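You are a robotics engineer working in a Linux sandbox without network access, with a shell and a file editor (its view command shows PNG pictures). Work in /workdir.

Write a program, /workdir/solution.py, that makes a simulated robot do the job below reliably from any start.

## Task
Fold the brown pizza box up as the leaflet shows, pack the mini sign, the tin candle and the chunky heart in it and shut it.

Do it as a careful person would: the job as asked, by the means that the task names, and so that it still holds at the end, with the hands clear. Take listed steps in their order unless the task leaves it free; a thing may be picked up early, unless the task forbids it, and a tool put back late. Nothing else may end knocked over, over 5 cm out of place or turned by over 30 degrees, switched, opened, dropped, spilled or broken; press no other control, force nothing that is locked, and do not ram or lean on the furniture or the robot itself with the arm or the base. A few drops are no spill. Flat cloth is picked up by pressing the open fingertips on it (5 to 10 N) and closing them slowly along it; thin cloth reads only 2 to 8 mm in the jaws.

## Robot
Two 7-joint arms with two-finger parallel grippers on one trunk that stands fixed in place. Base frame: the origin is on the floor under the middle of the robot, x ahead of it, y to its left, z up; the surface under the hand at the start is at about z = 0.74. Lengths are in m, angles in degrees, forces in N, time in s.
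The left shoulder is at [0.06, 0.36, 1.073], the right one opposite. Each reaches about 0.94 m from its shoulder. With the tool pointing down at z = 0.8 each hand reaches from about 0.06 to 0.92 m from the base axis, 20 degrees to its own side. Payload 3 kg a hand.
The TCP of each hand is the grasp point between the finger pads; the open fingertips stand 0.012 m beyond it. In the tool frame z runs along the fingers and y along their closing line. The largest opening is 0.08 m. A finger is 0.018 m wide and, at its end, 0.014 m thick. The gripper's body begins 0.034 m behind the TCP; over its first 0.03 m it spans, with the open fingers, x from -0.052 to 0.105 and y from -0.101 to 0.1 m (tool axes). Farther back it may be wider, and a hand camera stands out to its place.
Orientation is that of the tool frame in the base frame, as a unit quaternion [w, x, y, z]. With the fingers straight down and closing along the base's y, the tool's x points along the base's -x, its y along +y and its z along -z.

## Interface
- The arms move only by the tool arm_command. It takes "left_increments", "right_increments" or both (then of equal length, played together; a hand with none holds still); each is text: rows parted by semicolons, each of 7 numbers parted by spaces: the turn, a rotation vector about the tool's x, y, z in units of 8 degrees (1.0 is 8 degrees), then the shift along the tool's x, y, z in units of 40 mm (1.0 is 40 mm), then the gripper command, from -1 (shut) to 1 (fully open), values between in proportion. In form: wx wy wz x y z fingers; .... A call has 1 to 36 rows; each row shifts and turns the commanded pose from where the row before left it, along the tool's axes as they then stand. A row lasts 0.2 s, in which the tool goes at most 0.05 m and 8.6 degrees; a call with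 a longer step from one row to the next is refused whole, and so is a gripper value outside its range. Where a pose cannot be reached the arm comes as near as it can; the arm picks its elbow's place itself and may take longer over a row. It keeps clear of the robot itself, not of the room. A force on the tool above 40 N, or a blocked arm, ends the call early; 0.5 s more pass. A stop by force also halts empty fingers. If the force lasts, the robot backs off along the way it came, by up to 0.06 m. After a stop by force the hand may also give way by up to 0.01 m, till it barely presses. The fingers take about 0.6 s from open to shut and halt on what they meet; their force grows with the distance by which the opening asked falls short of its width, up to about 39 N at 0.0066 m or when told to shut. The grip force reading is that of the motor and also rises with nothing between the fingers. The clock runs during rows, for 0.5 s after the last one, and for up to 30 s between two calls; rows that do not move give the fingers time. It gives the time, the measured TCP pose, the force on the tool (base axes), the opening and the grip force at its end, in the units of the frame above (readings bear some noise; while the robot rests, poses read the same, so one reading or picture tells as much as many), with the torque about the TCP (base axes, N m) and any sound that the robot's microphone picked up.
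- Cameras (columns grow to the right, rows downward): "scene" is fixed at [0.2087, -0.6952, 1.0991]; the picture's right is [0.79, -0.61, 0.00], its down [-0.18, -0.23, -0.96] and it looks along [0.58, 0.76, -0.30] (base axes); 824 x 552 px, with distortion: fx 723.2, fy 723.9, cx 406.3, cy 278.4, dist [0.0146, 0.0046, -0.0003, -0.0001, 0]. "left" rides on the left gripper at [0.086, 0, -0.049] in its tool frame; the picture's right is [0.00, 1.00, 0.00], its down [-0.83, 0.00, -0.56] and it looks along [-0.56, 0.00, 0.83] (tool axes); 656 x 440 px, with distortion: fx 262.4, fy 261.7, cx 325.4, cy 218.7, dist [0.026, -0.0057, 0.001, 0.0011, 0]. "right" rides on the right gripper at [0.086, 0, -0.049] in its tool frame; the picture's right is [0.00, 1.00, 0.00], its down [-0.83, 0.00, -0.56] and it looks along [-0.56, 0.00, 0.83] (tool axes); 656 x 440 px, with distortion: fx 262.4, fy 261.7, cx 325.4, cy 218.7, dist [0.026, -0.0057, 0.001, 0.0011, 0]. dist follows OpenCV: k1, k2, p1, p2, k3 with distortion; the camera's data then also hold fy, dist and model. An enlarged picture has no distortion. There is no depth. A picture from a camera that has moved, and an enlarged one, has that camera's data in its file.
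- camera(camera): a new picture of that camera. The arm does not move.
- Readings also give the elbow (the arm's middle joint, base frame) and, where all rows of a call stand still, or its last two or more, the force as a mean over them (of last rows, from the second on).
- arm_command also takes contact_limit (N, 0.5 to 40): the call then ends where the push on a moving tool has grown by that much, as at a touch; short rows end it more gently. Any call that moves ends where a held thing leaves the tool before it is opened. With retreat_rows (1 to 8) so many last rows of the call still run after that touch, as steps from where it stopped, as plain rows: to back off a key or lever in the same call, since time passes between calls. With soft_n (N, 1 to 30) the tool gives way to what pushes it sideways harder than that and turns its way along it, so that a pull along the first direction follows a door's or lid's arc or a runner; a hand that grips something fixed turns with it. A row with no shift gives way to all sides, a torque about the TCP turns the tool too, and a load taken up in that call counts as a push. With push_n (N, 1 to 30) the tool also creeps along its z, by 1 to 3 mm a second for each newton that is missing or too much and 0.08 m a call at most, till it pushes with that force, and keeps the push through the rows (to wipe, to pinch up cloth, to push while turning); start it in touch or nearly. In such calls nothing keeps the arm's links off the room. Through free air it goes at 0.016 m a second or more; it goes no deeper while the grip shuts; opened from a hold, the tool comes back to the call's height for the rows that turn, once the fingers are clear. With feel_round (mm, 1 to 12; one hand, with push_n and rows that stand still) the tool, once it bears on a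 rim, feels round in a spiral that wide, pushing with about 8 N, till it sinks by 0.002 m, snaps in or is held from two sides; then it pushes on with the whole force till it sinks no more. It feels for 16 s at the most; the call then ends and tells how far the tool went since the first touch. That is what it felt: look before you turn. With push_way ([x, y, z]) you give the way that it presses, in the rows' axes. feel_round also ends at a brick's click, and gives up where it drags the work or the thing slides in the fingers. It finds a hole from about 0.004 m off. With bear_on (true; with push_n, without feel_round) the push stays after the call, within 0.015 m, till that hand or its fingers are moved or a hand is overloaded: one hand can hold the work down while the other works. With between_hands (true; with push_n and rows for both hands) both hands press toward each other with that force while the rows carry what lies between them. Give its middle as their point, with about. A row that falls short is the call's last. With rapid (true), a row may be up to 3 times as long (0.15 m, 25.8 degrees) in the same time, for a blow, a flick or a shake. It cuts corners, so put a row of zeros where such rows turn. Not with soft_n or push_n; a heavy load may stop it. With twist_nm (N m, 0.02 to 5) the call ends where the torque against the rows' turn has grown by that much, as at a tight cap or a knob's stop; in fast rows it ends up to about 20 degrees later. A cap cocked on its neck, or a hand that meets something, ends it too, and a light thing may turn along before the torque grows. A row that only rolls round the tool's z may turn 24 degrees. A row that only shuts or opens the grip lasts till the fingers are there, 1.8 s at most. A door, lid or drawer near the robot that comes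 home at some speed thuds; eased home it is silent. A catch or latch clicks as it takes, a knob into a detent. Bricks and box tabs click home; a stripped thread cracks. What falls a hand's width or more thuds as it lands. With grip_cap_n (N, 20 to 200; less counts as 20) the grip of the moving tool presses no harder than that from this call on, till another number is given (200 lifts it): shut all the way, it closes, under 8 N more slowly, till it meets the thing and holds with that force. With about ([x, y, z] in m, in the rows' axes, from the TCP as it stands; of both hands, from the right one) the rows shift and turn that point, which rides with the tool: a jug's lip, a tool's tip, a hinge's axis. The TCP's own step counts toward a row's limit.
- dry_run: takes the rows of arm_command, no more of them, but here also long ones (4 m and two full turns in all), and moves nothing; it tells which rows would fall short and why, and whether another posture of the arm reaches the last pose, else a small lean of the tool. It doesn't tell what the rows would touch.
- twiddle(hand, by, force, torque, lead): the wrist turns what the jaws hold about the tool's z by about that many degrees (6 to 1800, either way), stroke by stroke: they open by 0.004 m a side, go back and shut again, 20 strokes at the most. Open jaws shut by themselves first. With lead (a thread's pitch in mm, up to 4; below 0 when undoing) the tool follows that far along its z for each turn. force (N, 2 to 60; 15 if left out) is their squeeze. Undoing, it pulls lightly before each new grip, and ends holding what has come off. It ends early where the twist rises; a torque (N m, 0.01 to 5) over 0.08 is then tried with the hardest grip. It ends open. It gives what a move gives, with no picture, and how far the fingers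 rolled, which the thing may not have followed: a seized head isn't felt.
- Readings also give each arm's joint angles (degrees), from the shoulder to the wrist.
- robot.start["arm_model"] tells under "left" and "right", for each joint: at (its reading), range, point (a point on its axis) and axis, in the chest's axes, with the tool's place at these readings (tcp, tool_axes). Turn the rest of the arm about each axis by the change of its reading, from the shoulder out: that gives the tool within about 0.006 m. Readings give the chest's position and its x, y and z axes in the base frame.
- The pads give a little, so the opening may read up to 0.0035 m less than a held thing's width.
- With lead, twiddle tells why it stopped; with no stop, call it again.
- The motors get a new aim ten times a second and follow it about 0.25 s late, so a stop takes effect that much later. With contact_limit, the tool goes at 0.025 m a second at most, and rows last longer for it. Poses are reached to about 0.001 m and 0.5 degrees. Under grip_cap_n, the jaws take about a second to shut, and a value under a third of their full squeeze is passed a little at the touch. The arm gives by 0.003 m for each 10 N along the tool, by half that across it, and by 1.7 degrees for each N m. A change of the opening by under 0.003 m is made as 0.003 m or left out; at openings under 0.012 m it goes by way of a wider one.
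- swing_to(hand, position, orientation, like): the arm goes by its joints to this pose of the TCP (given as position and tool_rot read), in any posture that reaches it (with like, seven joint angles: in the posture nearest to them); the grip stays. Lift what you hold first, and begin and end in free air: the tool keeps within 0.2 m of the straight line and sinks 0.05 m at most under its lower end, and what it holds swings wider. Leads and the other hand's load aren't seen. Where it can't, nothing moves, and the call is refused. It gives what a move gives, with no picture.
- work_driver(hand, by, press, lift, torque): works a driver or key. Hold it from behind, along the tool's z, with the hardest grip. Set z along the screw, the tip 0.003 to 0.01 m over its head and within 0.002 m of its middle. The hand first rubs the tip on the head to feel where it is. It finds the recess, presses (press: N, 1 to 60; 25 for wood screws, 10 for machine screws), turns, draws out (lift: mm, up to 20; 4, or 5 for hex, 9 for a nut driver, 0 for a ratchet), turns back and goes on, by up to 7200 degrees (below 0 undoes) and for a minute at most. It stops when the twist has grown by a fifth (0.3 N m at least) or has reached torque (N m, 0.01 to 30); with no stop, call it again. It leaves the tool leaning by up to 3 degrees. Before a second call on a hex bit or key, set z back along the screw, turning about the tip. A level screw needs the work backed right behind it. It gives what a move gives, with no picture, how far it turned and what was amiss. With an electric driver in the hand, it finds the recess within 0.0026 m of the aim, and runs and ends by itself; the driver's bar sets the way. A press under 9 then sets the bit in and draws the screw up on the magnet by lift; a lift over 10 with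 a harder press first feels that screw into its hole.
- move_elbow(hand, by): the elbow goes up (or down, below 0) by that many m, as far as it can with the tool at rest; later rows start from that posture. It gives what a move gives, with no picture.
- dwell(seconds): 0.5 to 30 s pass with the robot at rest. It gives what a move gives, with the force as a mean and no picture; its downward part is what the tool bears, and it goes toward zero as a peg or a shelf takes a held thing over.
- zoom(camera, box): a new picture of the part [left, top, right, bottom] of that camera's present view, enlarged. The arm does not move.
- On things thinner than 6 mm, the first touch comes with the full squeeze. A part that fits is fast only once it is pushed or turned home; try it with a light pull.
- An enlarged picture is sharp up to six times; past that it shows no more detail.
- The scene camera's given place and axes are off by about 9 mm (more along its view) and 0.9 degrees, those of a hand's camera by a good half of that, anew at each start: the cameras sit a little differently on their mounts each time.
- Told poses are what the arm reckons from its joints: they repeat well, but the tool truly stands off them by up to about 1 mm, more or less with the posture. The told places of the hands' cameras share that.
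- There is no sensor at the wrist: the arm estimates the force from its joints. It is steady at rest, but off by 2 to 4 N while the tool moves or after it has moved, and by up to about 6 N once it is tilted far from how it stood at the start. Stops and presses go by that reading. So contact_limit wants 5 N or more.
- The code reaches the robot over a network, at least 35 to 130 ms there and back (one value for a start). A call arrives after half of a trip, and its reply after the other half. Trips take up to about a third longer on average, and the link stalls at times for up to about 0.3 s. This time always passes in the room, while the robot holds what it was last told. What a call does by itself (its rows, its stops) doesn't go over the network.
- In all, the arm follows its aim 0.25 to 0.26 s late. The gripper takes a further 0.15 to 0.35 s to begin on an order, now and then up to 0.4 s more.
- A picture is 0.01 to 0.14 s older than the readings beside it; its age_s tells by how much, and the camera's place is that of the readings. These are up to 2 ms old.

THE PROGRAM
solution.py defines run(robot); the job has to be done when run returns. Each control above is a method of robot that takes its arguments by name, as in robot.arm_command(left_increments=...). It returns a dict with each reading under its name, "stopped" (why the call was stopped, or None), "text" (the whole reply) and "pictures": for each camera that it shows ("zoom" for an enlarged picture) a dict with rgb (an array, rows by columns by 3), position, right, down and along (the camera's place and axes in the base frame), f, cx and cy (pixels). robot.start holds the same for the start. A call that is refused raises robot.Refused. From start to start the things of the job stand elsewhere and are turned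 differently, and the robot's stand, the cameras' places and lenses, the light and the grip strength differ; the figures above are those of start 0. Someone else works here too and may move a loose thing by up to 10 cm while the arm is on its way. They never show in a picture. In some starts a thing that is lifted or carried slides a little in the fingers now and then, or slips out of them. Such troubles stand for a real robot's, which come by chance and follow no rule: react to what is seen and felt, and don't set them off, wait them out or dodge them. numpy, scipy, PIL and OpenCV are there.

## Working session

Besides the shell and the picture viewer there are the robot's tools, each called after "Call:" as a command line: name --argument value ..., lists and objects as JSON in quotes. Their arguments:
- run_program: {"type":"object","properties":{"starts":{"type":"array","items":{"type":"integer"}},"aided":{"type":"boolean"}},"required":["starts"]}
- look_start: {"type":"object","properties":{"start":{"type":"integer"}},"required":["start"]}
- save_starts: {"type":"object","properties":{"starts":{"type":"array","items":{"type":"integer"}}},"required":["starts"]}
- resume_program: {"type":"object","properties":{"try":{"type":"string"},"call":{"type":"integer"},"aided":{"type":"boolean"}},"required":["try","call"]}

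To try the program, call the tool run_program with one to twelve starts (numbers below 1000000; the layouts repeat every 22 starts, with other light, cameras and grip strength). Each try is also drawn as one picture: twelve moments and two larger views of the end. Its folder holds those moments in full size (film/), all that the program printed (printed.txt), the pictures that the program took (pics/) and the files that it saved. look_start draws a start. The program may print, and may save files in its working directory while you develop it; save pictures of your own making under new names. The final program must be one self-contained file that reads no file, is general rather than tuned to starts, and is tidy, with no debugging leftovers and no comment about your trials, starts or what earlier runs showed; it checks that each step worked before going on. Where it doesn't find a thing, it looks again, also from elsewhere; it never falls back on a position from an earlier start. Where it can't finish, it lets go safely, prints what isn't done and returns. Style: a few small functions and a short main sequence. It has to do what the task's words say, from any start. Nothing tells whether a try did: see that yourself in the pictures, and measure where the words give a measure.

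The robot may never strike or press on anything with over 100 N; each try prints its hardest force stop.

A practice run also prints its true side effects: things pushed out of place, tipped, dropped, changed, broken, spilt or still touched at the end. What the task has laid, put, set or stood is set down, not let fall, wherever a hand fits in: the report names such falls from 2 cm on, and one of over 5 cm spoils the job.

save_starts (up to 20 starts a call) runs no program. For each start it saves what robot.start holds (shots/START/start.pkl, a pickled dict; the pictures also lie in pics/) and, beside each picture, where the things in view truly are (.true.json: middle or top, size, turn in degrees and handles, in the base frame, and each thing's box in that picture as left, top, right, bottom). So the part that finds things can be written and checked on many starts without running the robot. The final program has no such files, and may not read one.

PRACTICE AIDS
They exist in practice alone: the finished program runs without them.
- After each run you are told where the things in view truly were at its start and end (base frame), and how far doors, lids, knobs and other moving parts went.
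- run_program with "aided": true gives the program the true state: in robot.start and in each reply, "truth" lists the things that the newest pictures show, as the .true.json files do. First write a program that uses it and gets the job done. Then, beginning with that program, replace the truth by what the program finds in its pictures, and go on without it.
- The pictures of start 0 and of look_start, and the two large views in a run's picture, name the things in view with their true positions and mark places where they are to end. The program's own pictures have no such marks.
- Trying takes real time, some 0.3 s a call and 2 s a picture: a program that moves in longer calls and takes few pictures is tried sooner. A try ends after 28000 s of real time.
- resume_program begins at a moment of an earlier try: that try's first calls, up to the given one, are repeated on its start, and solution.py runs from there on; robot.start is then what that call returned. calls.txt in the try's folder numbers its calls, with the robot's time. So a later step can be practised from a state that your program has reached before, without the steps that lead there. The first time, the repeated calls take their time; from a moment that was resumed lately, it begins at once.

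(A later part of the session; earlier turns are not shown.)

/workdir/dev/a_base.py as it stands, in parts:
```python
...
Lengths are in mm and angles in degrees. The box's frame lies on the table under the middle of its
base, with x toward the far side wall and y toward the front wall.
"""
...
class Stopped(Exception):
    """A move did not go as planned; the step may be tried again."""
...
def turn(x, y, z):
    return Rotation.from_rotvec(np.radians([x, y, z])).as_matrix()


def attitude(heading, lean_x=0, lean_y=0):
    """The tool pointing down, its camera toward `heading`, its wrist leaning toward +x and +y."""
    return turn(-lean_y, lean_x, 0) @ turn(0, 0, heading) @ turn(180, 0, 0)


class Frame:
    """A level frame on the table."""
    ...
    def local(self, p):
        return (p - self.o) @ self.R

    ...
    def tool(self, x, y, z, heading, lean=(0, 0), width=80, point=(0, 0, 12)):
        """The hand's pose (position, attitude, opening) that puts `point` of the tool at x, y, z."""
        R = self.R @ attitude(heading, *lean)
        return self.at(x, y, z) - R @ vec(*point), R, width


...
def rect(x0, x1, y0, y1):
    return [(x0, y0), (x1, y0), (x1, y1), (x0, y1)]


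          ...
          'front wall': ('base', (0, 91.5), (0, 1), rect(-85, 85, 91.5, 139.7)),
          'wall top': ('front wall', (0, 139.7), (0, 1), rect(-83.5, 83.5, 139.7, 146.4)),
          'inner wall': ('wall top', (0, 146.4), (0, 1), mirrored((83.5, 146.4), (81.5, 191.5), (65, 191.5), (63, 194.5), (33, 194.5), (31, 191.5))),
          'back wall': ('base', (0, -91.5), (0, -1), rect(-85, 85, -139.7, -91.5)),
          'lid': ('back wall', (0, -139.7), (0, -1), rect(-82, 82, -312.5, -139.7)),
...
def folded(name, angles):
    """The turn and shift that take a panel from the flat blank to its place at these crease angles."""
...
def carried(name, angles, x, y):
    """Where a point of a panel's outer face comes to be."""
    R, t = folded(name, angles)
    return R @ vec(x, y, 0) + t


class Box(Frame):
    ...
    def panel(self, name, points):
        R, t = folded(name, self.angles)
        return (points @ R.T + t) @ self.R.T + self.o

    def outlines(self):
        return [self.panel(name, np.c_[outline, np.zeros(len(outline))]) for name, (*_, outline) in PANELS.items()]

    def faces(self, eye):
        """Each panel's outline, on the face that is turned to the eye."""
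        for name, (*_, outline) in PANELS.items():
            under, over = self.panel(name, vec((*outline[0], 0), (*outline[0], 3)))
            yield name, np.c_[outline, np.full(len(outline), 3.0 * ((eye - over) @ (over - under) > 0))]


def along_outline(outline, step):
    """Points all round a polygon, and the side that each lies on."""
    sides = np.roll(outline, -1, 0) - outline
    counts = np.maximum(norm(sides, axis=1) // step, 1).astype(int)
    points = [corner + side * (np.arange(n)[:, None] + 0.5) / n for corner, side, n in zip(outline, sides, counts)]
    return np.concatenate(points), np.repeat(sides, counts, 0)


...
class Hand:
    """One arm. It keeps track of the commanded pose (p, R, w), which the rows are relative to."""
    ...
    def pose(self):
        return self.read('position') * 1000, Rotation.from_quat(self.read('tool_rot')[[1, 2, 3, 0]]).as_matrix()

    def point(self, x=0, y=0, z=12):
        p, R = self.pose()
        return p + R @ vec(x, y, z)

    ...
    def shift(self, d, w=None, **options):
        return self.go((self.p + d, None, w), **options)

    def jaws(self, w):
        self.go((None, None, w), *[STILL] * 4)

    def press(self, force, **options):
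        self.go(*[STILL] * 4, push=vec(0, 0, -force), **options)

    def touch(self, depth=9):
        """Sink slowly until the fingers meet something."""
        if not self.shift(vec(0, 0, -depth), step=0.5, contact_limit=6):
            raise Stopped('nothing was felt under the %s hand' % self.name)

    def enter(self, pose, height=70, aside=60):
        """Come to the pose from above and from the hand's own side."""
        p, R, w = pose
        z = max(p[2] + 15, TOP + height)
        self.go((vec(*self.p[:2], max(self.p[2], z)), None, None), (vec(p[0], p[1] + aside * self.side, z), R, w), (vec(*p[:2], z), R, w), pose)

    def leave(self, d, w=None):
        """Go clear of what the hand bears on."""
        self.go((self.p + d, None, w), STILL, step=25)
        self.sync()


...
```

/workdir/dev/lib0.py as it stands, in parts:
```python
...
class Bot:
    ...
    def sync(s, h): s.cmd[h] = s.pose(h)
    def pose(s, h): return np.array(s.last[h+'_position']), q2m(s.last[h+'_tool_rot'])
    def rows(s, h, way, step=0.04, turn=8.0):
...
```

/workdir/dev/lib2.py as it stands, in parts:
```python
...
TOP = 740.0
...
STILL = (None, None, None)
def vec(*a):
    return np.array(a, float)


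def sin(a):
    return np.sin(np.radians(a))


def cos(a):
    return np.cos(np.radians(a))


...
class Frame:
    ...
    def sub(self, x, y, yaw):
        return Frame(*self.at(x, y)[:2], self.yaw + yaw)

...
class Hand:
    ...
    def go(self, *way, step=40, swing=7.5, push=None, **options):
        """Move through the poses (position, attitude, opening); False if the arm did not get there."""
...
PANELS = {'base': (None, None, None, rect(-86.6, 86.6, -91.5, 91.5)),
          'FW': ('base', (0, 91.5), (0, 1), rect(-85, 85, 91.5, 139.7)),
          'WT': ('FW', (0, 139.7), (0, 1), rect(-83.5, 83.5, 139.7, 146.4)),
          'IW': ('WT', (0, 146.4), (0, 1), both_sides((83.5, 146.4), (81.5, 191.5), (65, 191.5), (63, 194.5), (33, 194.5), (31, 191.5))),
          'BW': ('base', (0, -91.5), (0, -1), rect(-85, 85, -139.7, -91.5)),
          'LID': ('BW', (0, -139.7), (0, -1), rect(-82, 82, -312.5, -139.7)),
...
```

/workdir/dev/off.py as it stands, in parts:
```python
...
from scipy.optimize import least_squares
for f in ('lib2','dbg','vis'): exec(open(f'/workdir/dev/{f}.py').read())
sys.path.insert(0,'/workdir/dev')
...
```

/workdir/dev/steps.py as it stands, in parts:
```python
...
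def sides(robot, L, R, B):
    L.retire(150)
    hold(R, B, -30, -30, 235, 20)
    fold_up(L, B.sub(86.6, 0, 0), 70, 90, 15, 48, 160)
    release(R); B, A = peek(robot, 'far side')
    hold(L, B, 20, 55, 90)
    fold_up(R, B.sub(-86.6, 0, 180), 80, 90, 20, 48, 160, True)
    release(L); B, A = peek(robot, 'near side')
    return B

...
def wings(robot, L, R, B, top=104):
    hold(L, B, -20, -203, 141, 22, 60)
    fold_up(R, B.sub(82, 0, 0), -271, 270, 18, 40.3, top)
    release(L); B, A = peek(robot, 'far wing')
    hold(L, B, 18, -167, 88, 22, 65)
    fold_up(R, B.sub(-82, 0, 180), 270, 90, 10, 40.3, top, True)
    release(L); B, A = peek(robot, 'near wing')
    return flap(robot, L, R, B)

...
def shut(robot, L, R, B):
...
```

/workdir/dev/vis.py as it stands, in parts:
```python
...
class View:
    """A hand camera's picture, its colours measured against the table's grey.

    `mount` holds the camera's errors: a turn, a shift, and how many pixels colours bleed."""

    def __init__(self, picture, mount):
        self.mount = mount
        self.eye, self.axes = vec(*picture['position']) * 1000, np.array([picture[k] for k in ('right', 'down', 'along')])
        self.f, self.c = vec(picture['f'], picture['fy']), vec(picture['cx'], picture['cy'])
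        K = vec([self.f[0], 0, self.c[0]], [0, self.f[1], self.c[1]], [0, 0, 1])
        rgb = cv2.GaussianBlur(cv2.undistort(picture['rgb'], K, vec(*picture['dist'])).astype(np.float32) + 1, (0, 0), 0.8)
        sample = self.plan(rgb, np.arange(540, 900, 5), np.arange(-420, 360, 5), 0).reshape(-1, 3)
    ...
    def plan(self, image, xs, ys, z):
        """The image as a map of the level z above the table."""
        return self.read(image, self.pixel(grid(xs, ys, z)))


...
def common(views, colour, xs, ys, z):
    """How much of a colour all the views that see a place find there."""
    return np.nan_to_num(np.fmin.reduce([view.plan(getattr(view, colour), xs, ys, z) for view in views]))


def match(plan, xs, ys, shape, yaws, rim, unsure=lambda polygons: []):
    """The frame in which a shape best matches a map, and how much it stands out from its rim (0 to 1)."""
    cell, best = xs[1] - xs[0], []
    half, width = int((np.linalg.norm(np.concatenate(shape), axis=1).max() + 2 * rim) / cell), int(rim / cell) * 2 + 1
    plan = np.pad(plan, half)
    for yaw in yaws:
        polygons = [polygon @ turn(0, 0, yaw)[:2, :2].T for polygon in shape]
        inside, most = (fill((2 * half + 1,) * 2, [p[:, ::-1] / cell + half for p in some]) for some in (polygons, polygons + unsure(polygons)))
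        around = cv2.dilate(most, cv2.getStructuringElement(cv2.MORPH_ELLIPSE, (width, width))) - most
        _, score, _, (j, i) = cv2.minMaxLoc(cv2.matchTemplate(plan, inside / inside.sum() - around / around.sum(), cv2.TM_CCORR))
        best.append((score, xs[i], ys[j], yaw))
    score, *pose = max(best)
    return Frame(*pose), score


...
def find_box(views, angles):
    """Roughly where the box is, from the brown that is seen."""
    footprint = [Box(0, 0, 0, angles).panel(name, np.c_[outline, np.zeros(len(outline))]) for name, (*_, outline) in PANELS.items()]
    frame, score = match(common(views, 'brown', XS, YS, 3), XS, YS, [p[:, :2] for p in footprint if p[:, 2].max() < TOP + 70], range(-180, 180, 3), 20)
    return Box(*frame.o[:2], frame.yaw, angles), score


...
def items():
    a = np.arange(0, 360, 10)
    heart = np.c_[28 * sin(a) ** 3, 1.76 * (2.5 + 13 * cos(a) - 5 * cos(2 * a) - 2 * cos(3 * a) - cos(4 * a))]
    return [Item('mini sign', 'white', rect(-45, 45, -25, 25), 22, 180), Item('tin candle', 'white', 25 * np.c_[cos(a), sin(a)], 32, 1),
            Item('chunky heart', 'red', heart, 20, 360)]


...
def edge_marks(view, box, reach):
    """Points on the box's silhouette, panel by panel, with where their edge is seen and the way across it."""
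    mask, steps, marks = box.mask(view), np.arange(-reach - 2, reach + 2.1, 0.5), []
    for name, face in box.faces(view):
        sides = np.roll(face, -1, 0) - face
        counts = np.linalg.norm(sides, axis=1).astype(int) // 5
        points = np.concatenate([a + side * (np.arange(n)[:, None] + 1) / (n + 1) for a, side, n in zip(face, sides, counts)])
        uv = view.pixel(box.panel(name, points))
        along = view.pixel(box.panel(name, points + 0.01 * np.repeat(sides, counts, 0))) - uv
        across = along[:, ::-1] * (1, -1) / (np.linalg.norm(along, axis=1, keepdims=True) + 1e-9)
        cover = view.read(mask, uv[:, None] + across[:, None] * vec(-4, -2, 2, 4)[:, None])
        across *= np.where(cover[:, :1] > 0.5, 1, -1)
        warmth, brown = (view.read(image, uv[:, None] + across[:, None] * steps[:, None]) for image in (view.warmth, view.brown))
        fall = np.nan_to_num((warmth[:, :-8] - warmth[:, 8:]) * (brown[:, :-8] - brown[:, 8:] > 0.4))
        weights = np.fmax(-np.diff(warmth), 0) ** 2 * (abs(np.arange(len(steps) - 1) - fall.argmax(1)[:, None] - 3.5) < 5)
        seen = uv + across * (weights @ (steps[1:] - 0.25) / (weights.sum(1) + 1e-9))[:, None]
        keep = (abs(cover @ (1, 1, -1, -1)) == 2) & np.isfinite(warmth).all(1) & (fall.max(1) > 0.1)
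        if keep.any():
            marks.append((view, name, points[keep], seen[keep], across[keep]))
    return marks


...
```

```bash
cd /workdir; cat > dev/b_vis.py <<'E'


# ------------------------------------------------------------------ seeing

XS, YS = np.arange(330, 1150, 4.0), np.arange(-680, 640, 4.0)


class View:
    """A hand camera's picture, its colours measured against the table's grey.

    `mount` holds the camera's errors: a turn, a shift, and by how many pixels colours bleed."""

    def __init__(self, picture, mount):
        self.mount = mount
        self.eye, self.axes = vec(*picture['position']) * 1000, np.array([picture[k] for k in ('right', 'down', 'along')])
        self.f, self.c = vec(picture['f'], picture['fy']), vec(picture['cx'], picture['cy'])
        K = vec([self.f[0], 0, self.c[0]], [0, self.f[1], self.c[1]], [0, 0, 1])
        rgb = cv2.GaussianBlur(cv2.undistort(picture['rgb'], K, vec(*picture['dist'])).astype(np.float32) + 1, (0, 0), 0.8)
        sample = self.plan(rgb, np.arange(540, 920, 4), np.arange(-440, 400, 4), 0).reshape(-1, 3)
        sample = sample[sample.min(1) > 50] if (sample.min(1) > 50).any() else rgb.reshape(-1, 3)
        warmth = sample[:, 0] / sample[:, 2]
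        self.rgb = rgb / np.median(sample[warmth < np.percentile(warmth, 10) + 0.1], 0)
        red, green, blue = np.moveaxis(self.rgb, 2, 0)
        self.light, self.warmth = self.rgb.mean(2), red - blue
        self.red = np.clip((red - 1.6 * green) / 0.25, 0, 1)
        self.brown = np.clip(self.warmth / self.light / 0.15 - 0.7, 0, 1) * (red < 1.8 * green)
        self.white = np.clip((self.light - 1.05) / 0.2, 0, 1) * np.clip(2 - self.warmth / self.light / 0.09, 0, 1)
        self.coloured = np.maximum(self.white, self.brown)

    def pixel(self, P):
        q = (P - self.eye) @ self.axes.T @ turn(*self.mount[:3]) + self.mount[3:6]
        return q[..., :2] / np.maximum(q[..., 2:], 1) * self.f + self.c

    def ground(self, uv):
        """Where the rays through these pixels meet the table's plane."""
        back = turn(*self.mount[:3]).T @ self.axes
        eye = self.eye - self.mount[3:6] @ back
        ray = np.concatenate([(uv - self.c) / self.f, np.ones_like(uv[..., :1])], -1) @ back
        return eye + ray * (TOP - eye[2]) / np.minimum(ray[..., 2:], -0.01)

    @staticmethod
    def read(image, uv):
        """The image at these pixels; NaN at its rim and where the open fingers are."""
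        values = cv2.remap(image.astype(np.float32), uv.astype(np.float32), None, cv2.INTER_LINEAR)
        u, v = abs(uv[..., 0] / image.shape[1] - 0.5), uv[..., 1] / image.shape[0]
        values[(u > 0.475) | (v < 0.03) | (v > np.where(u < 0.1, 0.9, 0.63))] = np.nan
        return values

    def plan(self, image, xs, ys, z):
        """The image as a map of the level z above the table."""
        return self.read(image, self.pixel(grid(xs, ys, [TOP + z])[:, :, 0]))

    def silhouette(self, box):
        return fill(self.light.shape, [self.pixel(box.panel(*face)) for face in box.faces(self.eye)])


def grid(*axes):
    return np.stack(np.meshgrid(*axes, indexing='ij'), -1)


def fill(shape, polygons):
    mask = np.zeros(shape, np.float32)
    for polygon in polygons:
        cv2.fillPoly(mask, [np.round(np.clip(polygon, -2000, 2000) * 16).astype(np.int32)], 1, shift=4)
    return mask


def cells(points):
    """Row and column of these places in a map over XS and YS."""
    return (points[..., :2] - (XS[0], YS[0])) / (XS[1] - XS[0])


def covered(polygons, margin):
    """The map of what lies within `margin` of these polygons."""
    free = 1 - fill((len(XS), len(YS)), [cells(polygon)[:, ::-1] for polygon in polygons])
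    return cv2.distanceTransform(free.astype(np.uint8), cv2.DIST_L2, 5) * (XS[1] - XS[0]) <= margin


def common(views, colour, xs, ys, z):
    """How much of a colour all the views that see a place find there."""
    return np.nan_to_num(np.fmin.reduce([view.plan(getattr(view, colour), xs, ys, z) for view in views]))


def match(plan, xs, ys, shape, yaws, rim, shadow=()):
    """The frame in which a shape best matches a map, and how much it stands out from its rim (0 to 1).

    What the shape covers when shifted by `shadow` may look like it or not."""
    cell, best = xs[1] - xs[0], []
    half, width = int((norm(np.concatenate(shape), axis=1).max() + 3 * rim) / cell), int(rim / cell) * 2 + 1
    plan = np.pad(plan, half)
    for yaw in yaws:
        polygons = [polygon @ turn(0, 0, yaw)[:2, :2].T for polygon in shape]
        shadows = [polygon + t * vec(*shadow) for polygon in polygons for t in (0.3, 0.6, 1) if len(shadow)]
        inside, most = (fill((2 * half + 1,) * 2, [p[:, ::-1] / cell + half for p in some]) for some in (polygons, polygons + shadows))
        around = cv2.dilate(most, cv2.getStructuringElement(cv2.MORPH_ELLIPSE, (width, width))) - most
        _, score, _, (j, i) = cv2.minMaxLoc(cv2.matchTemplate(plan, inside / inside.sum() - around / around.sum(), cv2.TM_CCORR))
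        best.append((score, xs[i], ys[j], yaw))
    score, *pose = max(best)
    return Frame(*pose), score


class Table:
    """The top's edges: the first long straight lines out from the flat blank."""

    def __init__(self, views, box):
        maps = np.array([view.plan(view.rgb, XS, YS, 0) for view in views])
        maps[:, covered(box.outlines(), 12)] = np.nan
        middle = box.at(0, -80)
        self.near = self.edge(maps[:, :, abs(YS + 50) < 320], XS, middle[0], -1)
        sideways = maps[:, abs(XS - self.near - 150) < 135].swapaxes(1, 2)
        self.right, self.left = (self.edge(sideways, YS, middle[1] + 240 * way, way) for way in (-1, 1))

    @staticmethod
    def edge(maps, places, start, way):
        steps = norm(maps[:, 2:] - maps[:, :-2], axis=-1).swapaxes(0, 1).reshape(len(places) - 2, -1)
        lines = np.array([np.percentile(row[row > 0], 35) if (row > 0).sum() > 25 else 0 for row in steps])
        places = places[1:-1]
        first = places[((places - start) * way > 0) & (lines > 0.1)][::way][:1]
        if not len(first):
            raise Stopped("the table's edge was not seen")
        return np.average(places, weights=lines ** 2 * (abs(places - first - 3 * way) < 6))

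    def holds(self, P, margin=0):
        return (P[..., 0] > self.near + margin) & (P[..., 1] > self.right + margin) & (P[..., 1] < self.left - margin)


def find_leaflet(views, box, table):
    """Points all over the leaflet, which leans back from its lower edge."""
    where = table.holds(grid(XS, YS), 10) & (abs(XS - table.near - 400) < 130)[:, None] & ~covered(box.outlines(), 4)
    foot, score = match(common(views, 'coloured', XS, YS, 5) * where, XS, YS, [vec(*rect(0, 24, -210, 210))], range(-30, 31, 2), 28, (50, 0))
    if score < 0.4:
        raise Stopped('the leaflet was not seen')
    return np.array([foot.at(0.5 * z, y, z) for y in range(-210, 211, 12) for z in range(0, 270, 12)])


def find_box(views, angles):
    """Roughly where the box is, from the brown that is seen."""
    footprint = [outline[:, :2] for outline in Box(0, 0, 0, angles).outlines() if outline[:, 2].max() < TOP + 70]
    frame, _ = match(common(views, 'brown', XS, YS, 3), XS, YS, footprint, range(-180, 180, 3), 20)
    return Box(*frame.o[:2], frame.yaw, angles)


def guess_angles(views, box, table, creases):
    """Bend each crease so that the silhouette best covers what is brown on the table and spares what is not brown."""
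    uv = grid(*map(np.arange, views[0].light.shape))[..., ::-1].astype(float)
    evidence = [np.nan_to_num(view.read(view.brown * (1 + table.holds(view.ground(uv))) - 1, uv)) for view in views]
    for crease in creases:
        def support(angle):
            bent = box.bent({crease: angle})
            return sum((view.silhouette(bent) * e).sum() for view, e in zip(views, evidence)) - 4 * abs(angle - box.angles[crease])
        box = box.bent({crease: max([box.angles[crease], *range(0, 111, 10)], key=support)})
    return box


def edge_marks(view, box, reach):
    """Points on the box's silhouette, panel by panel, with where their edge is seen and the way across it."""
    mask, steps, marks = view.silhouette(box), np.arange(-reach - 2, reach + 2.1, 0.5), []
    for name, face in box.faces(view.eye):
        points, sides = along_outline(face, 5)
        uv = view.pixel(box.panel(name, points))
        along = view.pixel(box.panel(name, points + 0.01 * sides)) - uv
        across = along[:, ::-1] * (1, -1) / (norm(along, axis=1, keepdims=True) + 1e-9)
        cover = view.read(mask, uv[:, None] + across[:, None] * vec(-4, -2, 2, 4)[:, None])
        across *= np.where(cover[:, :1] > 0.5, 1, -1)
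        warmth, brown = (view.read(image, uv[:, None] + across[:, None] * steps[:, None]) for image in (view.warmth, view.brown))
        fall = np.nan_to_num((warmth[:, :-8] - warmth[:, 8:]) * (brown[:, :-8] - brown[:, 8:] > 0.4))
        weights = np.fmax(-np.diff(warmth), 0) ** 2 * (abs(np.arange(len(steps) - 1) - fall.argmax(1)[:, None] - 3.5) < 5)
        seen = uv + across * (weights @ (steps[1:] - 0.25) / (weights.sum(1) + 1e-9))[:, None]
        keep = (abs(cover @ (1, 1, -1, -1)) == 2) & np.isfinite(warmth).all(1) & (fall.max(1) > 0.1)
        if keep.any():
            marks.append((view, name, points[keep], seen[keep], across[keep]))
    return marks


def fit_box(views, box, creases=(), mounts=()):
    """Fit the box's place, these creases and these camera mounts to the edges seen. None if the edges disagree."""
    x = start = vec(*box.o[:2], box.yaw, *[box.angles[crease] for crease in creases], *np.ravel(mounts))
    spread = vec(20, 20, 5, *[8] * len(creases), *[0.5, 0.5, 0.5, 5, 5, 7, 1] * len(mounts))

    def state(x):
        for mount, value in zip(mounts, x[3 + len(creases):].reshape(-1, 7)):
            mount[:] = value
        return Box(*x[:3], {**box.angles, **dict(zip(creases, x[3:]))})

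    def misses(x):
        now = state(x)
        return np.concatenate([[], *[((view.pixel(now.panel(name, points)) - seen) * across).sum(1) + view.mount[6]
                                     for view, name, points, seen, across in marks]])

    for reach in (14, 10, 6, 6):
        marks = [mark for view in views for mark in edge_marks(view, state(x), reach)]
        x = least_squares(lambda x: np.r_[misses(x), (x - start) / spread], x, loss='cauchy', f_scale=reach / 6, x_scale=spread, max_nfev=8).x
    agree = abs(misses(x)) < 2
    return state(x) if agree.sum() > max(70, 0.7 * len(agree)) else None


class Item:
    """A thing to pack. It is gripped across its own y axis, and looks the same when turned by `period`."""

    def __init__(self, name, colour, outline, height, width, period, spot):
        self.name, self.colour, self.outline, self.height = name, colour, np.array(outline), height
        self.width, self.period, self.spot, self.frame = width, period, spot, None

    def points(self, frame):
        rim = along_outline(self.outline, 8)[0]
        return np.array([frame.at(*p, z) for p in rim for z in (self.height - 12, self.height)])

    def find(self, views, table):
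        """Look for the item's top all over the table; True if it is clearly seen."""
        xs, ys = np.arange(table.near - 20, table.near + 530, 2.5), np.arange(table.right - 20, table.left + 20, 2.5)
        frame, score = match(common(views, self.colour, xs, ys, self.height), xs, ys, [self.outline], range(0, self.period, 6), 10)
        self.frame = frame if score > 0.68 else self.frame
        return score > 0.68

    def sight(self, view):
        """Place the item exactly from one close view, in which its flanks show too; True if it is clearly seen."""
        frame = self.frame
        for reach, cell in ((150, 2), (60, 0.7)):
            xs, ys = (np.arange(-reach, reach, cell) + frame.o[i] for i in (0, 1))
            yaws = range(0, self.period, 6) if cell > 1 else frame.yaw + np.arange(-6, 6.1, 1.5)
            flank = (view.eye - frame.o)[:2] * self.height / (view.eye[2] - TOP)
            frame, score = match(common([view], self.colour, xs, ys, self.height), xs, ys, [self.outline], yaws, 10, flank)
        self.frame = frame if score > 0.68 else self.frame
        return score > 0.68


def things_to_pack():
    """The items, each with its place in the box and the heading of the hand that sets it there."""
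    a = np.arange(0, 360, 10)
    heart = np.c_[28 * sin(a) ** 3, 1.76 * (2.5 + 13 * cos(a) - 5 * cos(2 * a) - 2 * cos(3 * a) - cos(4 * a))]
    return [Item('mini sign', 'white', rect(-45, 45, -25, 25), 22, 49.3, 180, (28, 24, 270)),
            Item('tin candle', 'white', 25.5 * np.c_[cos(a), sin(a)], 32, 52.7, 1, (-42, 25, 360)),
            Item('chunky heart', 'red', heart, 20, 48.8, 360, (-26, -47, 90))]
E
cat > dev/d_steps.py <<'E'


# ------------------------------------------------------------------ folding

TRAY = {'far side': 89, 'near side': 89, 'far front ear': 90, 'near front ear': 90, 'front wall': 89.3, 'wall top': 90, 'inner wall': 89.3}


def hold(hand, box, x, y, heading, lean=0, width=80, z=3):
    """Press the fingertips on the card and keep pressing, so that the box stays put."""
    hand.enter(box.tool(x, y, z + 3 + 9 * sin(lean), heading, lean * vec(cos(heading), sin(heading)), width))
    hand.touch()
    out = (hand.p - hand.shoulder) * (1, 1, 0)
    hand.go((hand.p - 2.4 * out / norm(out), None, None), STILL, STILL, STILL, push=vec(0, 0, -28), bear_on=True)


class Pad:
    """A hand that works a panel with the pad of its outer finger. The crease's frame has x pointing outward."""

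    def __init__(self, hand, crease, v, heading, slant):
        self.hand, self.crease, self.v = hand, crease, v
        self.A = attitude(heading, slant * cos(heading), slant * sin(heading))
        hand.way_out = crease.R @ vec(25, 0, 0)

    def tip(self, width):
        return vec(9 * np.sign(self.A[2, 0] * -1), np.sign(self.A[0, 1]) * width / 2, 12)

    def stance(self, angle, under):
        """The lean and the opening that keep the rest of the hand clear at this angle of the panel."""
        return np.interp(angle, (40, 135), (20 if under else 3, 22)), np.interp(angle, (45, 100), (80, 45))

    def pose(self, u, z, angle=0, under=False):
        lean, width = self.stance(angle, under)
        R = self.crease.R @ turn(0, lean, 0) @ self.A
        return self.crease.at(u, self.v, z) - R @ self.tip(width), R, width

    def where(self):
        return self.crease.local(self.hand.point(*self.tip(self.hand.width)))


class Flank(Pad):
    """The same with the flank of the shut fingers."""

    def __init__(self, hand, crease, v):
        super().__init__(hand, crease, v, 0, 0)

    def tip(self, width):
        return vec(-9, 0, 12)

    def stance(self, angle, under):
        return np.interp(angle, (8, 55), (0, 20)), 0


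def bite(pad, length, force):
    """Set the fingertip on the table beside the panel's edge and push against the edge. Gives the table's level."""
    pad.hand.go(pad.pose(length + 4, 5))
    pad.hand.touch()
    level = pad.where()[2]
    pad.hand.shift(vec(0, 0, 0.5))
    pad.hand.go(*[STILL] * 7, push=pad.crease.R @ vec(-force, 0, 0))
    return level


def lift_edge(pad, length):
    """Raise a flat panel's edge by friction, so that it stays a little up and a fingertip gets under it."""
    hand, R = pad.hand, pad.crease.R
    hand.enter(pad.pose(length + 4, 5))
    for force in (15, 17, 19, 21):
        level = bite(pad, length, force)
        (u, _, z), start = pad.where(), hand.p
        first, last = np.degrees(np.arcsin(np.clip([(z - level) / length, 21 / length], 0, 1)))
        arc = [length * vec(cos(a) - cos(first), 0, sin(a) - sin(first)) for a in np.linspace(first, last, 9)[1:]]
        hand.go(*[(start + R @ d, None, None) for d in arc], push=R @ vec(-force, 0, 0))
        slipped = u + arc[-1][0] - pad.where()[0]
        hand.leave(R @ vec(22 + max(slipped, 0), 0, 0))
        if slipped < 4:
            return
        hand.go(pad.pose(length + 4, 12))
    raise Stopped("the fingertip kept slipping off the panel's edge")


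def bend(pad, length, now, top, overhangs=False):
    """Carry a panel from the angle `now` round to `top`, and ease it back to where it comes to rest."""
    hand, under, offset = pad.hand, overhangs or now > 14, 0

    def at(angle):
        lean = pad.stance(angle, under)[0]
        lap = np.interp(angle, (35, 70), (12 if under else 4, 8))
        r, lower = (length, lap) if angle < 90 - lean else (length - lap, 0)
        u = r * cos(angle) + 1.5 * sin(angle) - lower * sin(lean) - np.interp(angle, (35, 90), (3, 0) if under else (0, -5))
        z = r * sin(angle) + 1.5 - 1.5 * cos(angle) - lower * cos(lean)
        p, R, w = pad.pose(u, z if overhangs or not under else max(z, 3), angle, under)
        return p + offset, R, w

    if under:
        hand.enter(pad.pose(length + 8, -12 if overhangs else 5, 0, under))
        hand.go(at(0 if overhangs else 10), step=8)
    else:
        lift_edge(pad, length)
        bite(pad, length, 15)
        offset = hand.p - at(4)[0]
    hand.go(*[at(a) for a in np.r_[np.arange(8, 50, 5), np.linspace(53, top, 14)]], STILL)
    hand.go(*[at(a) for a in np.linspace(top, 0.55 * top - 6, 7)])


def fold_far_side(left, right, box):
    hold(right, box, -30, -30, 235, 20)
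    bend(Pad(left, box.sub(86.6, 0, 0), 70, 90, 15), 48, box.angles.get('far side', 0), 160)


def fold_near_side(left, right, box):
    hold(left, box, 20, 55, 90)
    bend(Pad(right, box.sub(-86.6, 0, 180), 80, 90, 20), 48, 0, 160, overhangs=True)


def sweep_ear(hand, box, ear, heading, lean, top):
    """Swing an ear inward with the shut fingers, which just touch its outer face all the way."""
    s, e = np.sign(PANELS[ear][3][0][0]), PANELS[ear][2][1]
    corners = grid((9, -9), (14, -14), (0, -25)).reshape(-1, 3) @ attitude(heading, *lean).T
    way = []
    for angle in (-45, *np.linspace(-10, top, 17)):
        angles = {PANELS[ear][0]: max(84, box.angles[PANELS[ear][0]]), ear: angle}
        spot, outward = carried(ear, angles, 111 * s, 132.2 * e), -folded(ear, angles)[0][:, 2]
        tip, level = vec(*spot[:2], 25), outward * (1, 1, 0)
        way.append(box.tool(*(tip - level * ((tip + corners - spot) @ outward).min() / (level @ outward)), heading, lean, 0))
    hand.enter(way[0], height=90, aside=0)
    hand.go(*way[1:], STILL, *way[-2:7:-2])
    hand.shift(vec(0, 0, 65))


def fold_front_ears(left, right, box):
    hold(right, box, 0, -175, 270)
    for ear in ('far front ear', 'near front ear'):
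        sweep_ear(left, box, ear, 90, (0, 15), 150)


def strip_point(wall, kink, r=191.5):
    """A point of the inner wall's outer face, with the front wall raised by `wall` and its top bent by `kink`."""
    inner = min(14, kink / 2)
    return carried('inner wall', {'front wall': wall, 'wall top': kink - inner, 'inner wall': inner}, 0, r)


def crease_front(left, right, box):
    """Bend the front strip at its top, so that its end stands off the table."""
    hold(right, box, 0, -62, 270)
    pad = Pad(left, box.sub(0, 91.5, 90), 0, 90, 0)
    left.enter(pad.pose(104, 5))
    for kink, stages in ((0, ((4, 8), (7, 22), (9, 33))), (4, ((4, 12), (10, 26), (16, 38), (22, 50), (28, 58)))):
        bite(pad, 100, 13)
        origin = left.p - box.R @ strip_point(0, kink)
        left.go(*[(origin + box.R @ strip_point(*stage), None, None) for stage in stages], step=4)
        left.go((origin + box.R @ strip_point(*0.6 * vec(*stages[-1])), None, None), step=8)
        left.leave(left.way_out)


def roll_front(left, right, box):
    """Roll the front strip over the ears, with the side walls pushed upright, and press its tabs home."""
    def finger(y, z):
        return box.tool(0, y, z, 180, (0, 18), 28, (0, -28, 10))

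    def curl(wall, kink):
        low = wall + kink < 72
        return finger(*(strip_point(wall, kink) - 13 * vec(0, sin(18), cos(18)) if low else strip_point(wall, kink, 178.5))[1:])

    def astride(y, z, lean=18, width=28):
        return box.tool(0, y, z, 180, (0, lean), width, (0, max(width, 9) / 2, 12))

    def beside(x, z):
        return box.tool(x + 14 * np.sign(x), -60, z, 270, (0, -8), 0)

    hold(right, box, 0, -62, 270)
    left.enter(finger(195, 20), height=110, aside=0)
    left.go(*[curl(*stage) for stage in ((10, 32), (18, 45), (30, 58), (45, 65), (62, 70), (76, 78), (80, 85))], step=4)
    right.leave(vec(0, 0, 75))
    for s in (-1, 1):
        right.go(beside(112 * s, 75), beside(112 * s, 34))
        right.go(beside(87.5 * s, 34), STILL, beside(95 * s, 34), step=4)
        right.go(beside(112 * s, 34), beside(112 * s, 75))
    right.shift(vec(0, -150, 45))
    left.go(*[astride(*place) for place in ((99, 44), (96, 40), (94, 35), (93, 28), (93, 16))], step=3)
    left.go(astride(93, 16, 0), swing=3)
    for width in (20, 13, 0, 30):
        left.go(astride(93, 16, 0, width) if width < 30 else (None, None, width), STILL, STILL, STILL)
    left.shift(vec(0, 0, 60))
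    hold(left, box, 0, 85.5, 90, z=52)


def fold_back_ears(left, right, box):
    hold(left, box, 0, 85.5, 90, z=52)
    for ear in ('far back ear', 'near back ear'):
        sweep_ear(right, box, ear, 270, (-10, -20), 176)


# The wings are bent no further than needed: it is their spring against the side walls that holds the lid shut.
def fold_far_wing(left, right, box):
    hold(left, box, -20, -203, 141, 22, 60)
    bend(Pad(right, box.sub(82, 0, 0), -271, 270, 18), 40.3, box.angles.get('far wing', 0), 104)


def fold_near_wing(left, right, box):
    hold(left, box, 18, -167, 88, 22, 65)
    bend(Pad(right, box.sub(-82, 0, 180), 270, 90, 10), 40.3, 0, 104, overhangs=True)


def fold_flap(left, right, box):
    hold(left, box, 0, -178, 98, 19)
    bend(Flank(right, box.sub(0, -312.5, -90), 25), 39.2, box.angles.get('flap', 0), 170)


def pinch_front(left, box):
    left.enter(box.tool(0, 88, 25, 180, width=36), 90, 0)
    left.jaws(0)
    if not 6 < left.width < 14:
        raise Stopped('the front wall is not between the fingers')


def lid_point(wall, lid, r=312.5):
    return carried('lid', {'back wall': wall, 'lid': lid}, 0, -r)


def behind_lid(box, wall, lid, x, lap):
    """The flank of the shut fingers against the lid's outer face, `lap` short of its end."""
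    p = lid_point(wall, lid, 313) - lap * vec(0, -sin(20), cos(20)) if wall + lid < 70 else lid_point(wall, lid, 313 - lap)
    return box.tool(x, *p[1:], 270, (0, -20), 0, (-9, 0, 12))


def lift_lid(left, right, box):
    """Lift the lid by its flap, which bends the back wall enough for a finger to get under the lid."""
    def at(angle, width=None):
        lean = angle * 0.47
        p = lid_point(angle, 0, 312.5 + min(4, angle / 2)) + 1.5 * vec(0, sin(angle), cos(angle)) + 11 * vec(0, sin(lean), cos(lean))
        return box.tool(0, *p[1:], 180, (0, lean), width)

    now = box.angles.get('back wall', 0)
    pinch_front(left, box)
    left.press(10, bear_on=True)
    right.enter(at(now, 30), 90, 0)
    right.jaws(0)
    if right.width < 1:
        raise Stopped('the flap is not between the fingers')
    right.go(*[at(a) for a in np.r_[np.arange(now + 4, 68, 4), 68, np.arange(62, 16, -4)]])
    right.jaws(30)


def raise_back(left, right, box):
    """Push the lid over, so that the back wall stays raised."""
    def at(total):
        wall = min(total - 5, 85)
        return behind_lid(box, wall, total - wall, 0, np.interp(total, (20, 150), (26, 50)))

    left.enter(box.tool(0, 88.5, 59, 90, (0, 30), 0, (-9, 0, 12)), 90)
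    left.touch()
    left.press(24, bear_on=True)
    now = box.angles['back wall'] + box.angles['lid']
    p, R, w = at(now)
    right.way_out = box.R @ vec(0, -40, 0)
    right.enter((p + right.way_out, R, w), 130)
    right.go(*[at(a) for a in np.r_[np.arange(now, 138, 3), 138, np.arange(132, 44, -6)]])


def slide_tray(left, box, goal):
    pinch_front(left, box)
    p, R = goal.at(*box.local(left.p)), goal.R @ box.R.T @ left.R
    left.shift(vec(0, 0, 1))
    left.go((p + vec(0, 0, 1), R, None), (p, R, None), STILL, step=8, swing=2)
    left.jaws(36)


# ------------------------------------------------------------------ shutting

def at_wing(box, hand, wall, lid, wing, out):
    """The hand's shut fingers at the outer face of the wing on its side, `out` away from it."""
    s = -hand.side
    name, heading, lean = ('far wing', 375, (36, -4)) if s > 0 else ('near wing', 165, (-36, -4))
    corner = min(grid((9, -9), (14, -14), [12]).reshape(-1, 3), key=lambda c: s * (attitude(heading, *lean) @ c)[0])
    spot = carried(name, {'back wall': wall, 'lid': lid, name: wing}, 109 * s, -274.7)
    return box.tool(*(spot + vec(s * out, 0, 0)), heading, lean, 0, corner)


def tuck_wings(left, right, box):
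    """Squeeze both wings in and carry the lid forward by them until they are inside the side walls."""
    wall, lid = box.angles['back wall'], box.angles['lid']
    for hand in (left, right):
        p, R, w = at_wing(box, hand, wall, lid, 40, 40)
        hand.way_out = box.R @ vec(-40 * hand.side, 0, 0)
        hand.go((vec(*hand.p[:2], TOP + 280), None, None), (p + vec(0, 0, 100), R, w), (p, R, w))
    stages = [(wall, lid, 40, out) for out in (25, 12, 4)] + [(wall, lid, a, -3 * (a - 40) / 55) for a in np.linspace(40, 95, 8)]
    for total in np.linspace(wall + lid, 159, 25)[1:]:
        raised = np.interp(total, (wall + lid, 140), (wall, 88))
        stages.append((raised, total - raised, 95, -3))
    stages += [(88, 71, 95, out) for out in (3, 10, 30)]
    play({hand: [at_wing(box, hand, *stage) for stage in stages] for hand in (left, right)})


def press_lid(left, right, box):
    """Bring the lid down, with the flap pushed in behind the front wall."""
    def on_lid(total):
        return behind_lid(box, 88, total - 88, 20, 50)

    def at_flap(y, z):
        return box.tool(-30, y, z, 90, (0, 32), 0, (-9, 0, 12))

    right.go(on_lid(135), on_lid(150))
    right.go(on_lid(164), STILL, step=5)
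    left.go(at_flap(130, 150), at_flap(120, 67))
    left.go(at_flap(76, 67), STILL, step=6)
    right.go(on_lid(171), STILL, step=4)
    left.go(at_flap(100, 70), at_flap(130, 130), step=10)
    right.go(on_lid(176), on_lid(182), STILL, step=4)
    right.shift(vec(0, 0, 10), step=3)
E
cat > dev/mock.py <<'E'
for f in ('a_base','b_vis','d_steps'): exec(open(f'/workdir/dev/{f}.py').read())
class Rb: start={h+'_'+k:v for h,y in (('left',.3),('right',-.3)) for k,v in (('position',[.55,y,1.]),('tool_rot',[0,0,1,0]),('width',.08))}
LOG=[]
def play(paths,**o):
    for h,ps in paths.items():
        for p in ps: LOG.append((TAG,h.name,*p))
        h.p,h.R,h.w=ps[-1]
        if 'contact_limit' in o: h.p=h.p+vec(0,0,4)
        h.reply={**h.reply,h.name+'_position':h.p/1000,h.name+'_tool_rot':Rotation.from_matrix(h.R).as_quat()[[3,0,1,2]],h.name+'_width':max(h.w,8)/1000}
    return 'contact_limit' in o
def hand_points(w):
    parts=[((-9,9),(s*w/2,s*(w/2+14)),(-8,12)) for s in (1,-1)]+[((-10,10),(s*w/2,s*(w/2+25)),(-34,-14)) for s in (1,-1)]+[((-30,30),(-100,100),(-90,-34)),((-52,105),(-35,35),(-110,-34))]
    return np.concatenate([grid(*[np.linspace(a,b,2+int(abs(b-a)/12)) for a,b in part]).reshape(-1,3) for part in parts])
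B=Box(600,100,0,{'far side':80,'near side':80,'back wall':0,'lid':0})
for f in (fold_far_side,fold_near_side,fold_front_ears,crease_front,roll_front,fold_back_ears,fold_far_wing,fold_near_wing,fold_flap,lift_lid,raise_back):
    L,R=Hand(Rb,'left'),Hand(Rb,'right'); TAG=f.__name__
    b=B.bent({'far side':0}) if f is fold_far_side else B.bent({'back wall':15}) if f is raise_back else B
    f(L,R,b)
im=np.full((420,760,3),255,np.uint8); px=lambda P:np.round(np.c_[300-P[:,1],230-P[:,0]]).astype(np.int32)
for zmax,col in ((42,(200,200,255)),(36,(0,0,255)),(25,(0,0,120))):
  for tag,n,p,Rr,w in LOG:
    P=B.local(hand_points(w)@Rr.T+p); P=P[P[:,2]<zmax]
    for q in px(P): cv2.circle(im,tuple(int(v) for v in q),2,col,-1)
for o in Box(0,0,0).outlines(): cv2.polylines(im,[px(o)],True,(255,0,0))
for x in range(-150,201,50): cv2.line(im,(0,230-x),(760,230-x),(0,200,0)); cv2.putText(im,str(x),(0,228-x),0,0.4,0)
for y in range(-450,301,50): cv2.line(im,(300-y,0),(300-y,420),(0,200,0)); cv2.putText(im,str(y),(302-y,415),0,0.4,0)
cv2.imwrite('/workdir/dev/m1.png',cv2.resize(im,None,fx=1.5,fy=1.5))
E
python3 dev/mock.py
```

```text
(no output)
```

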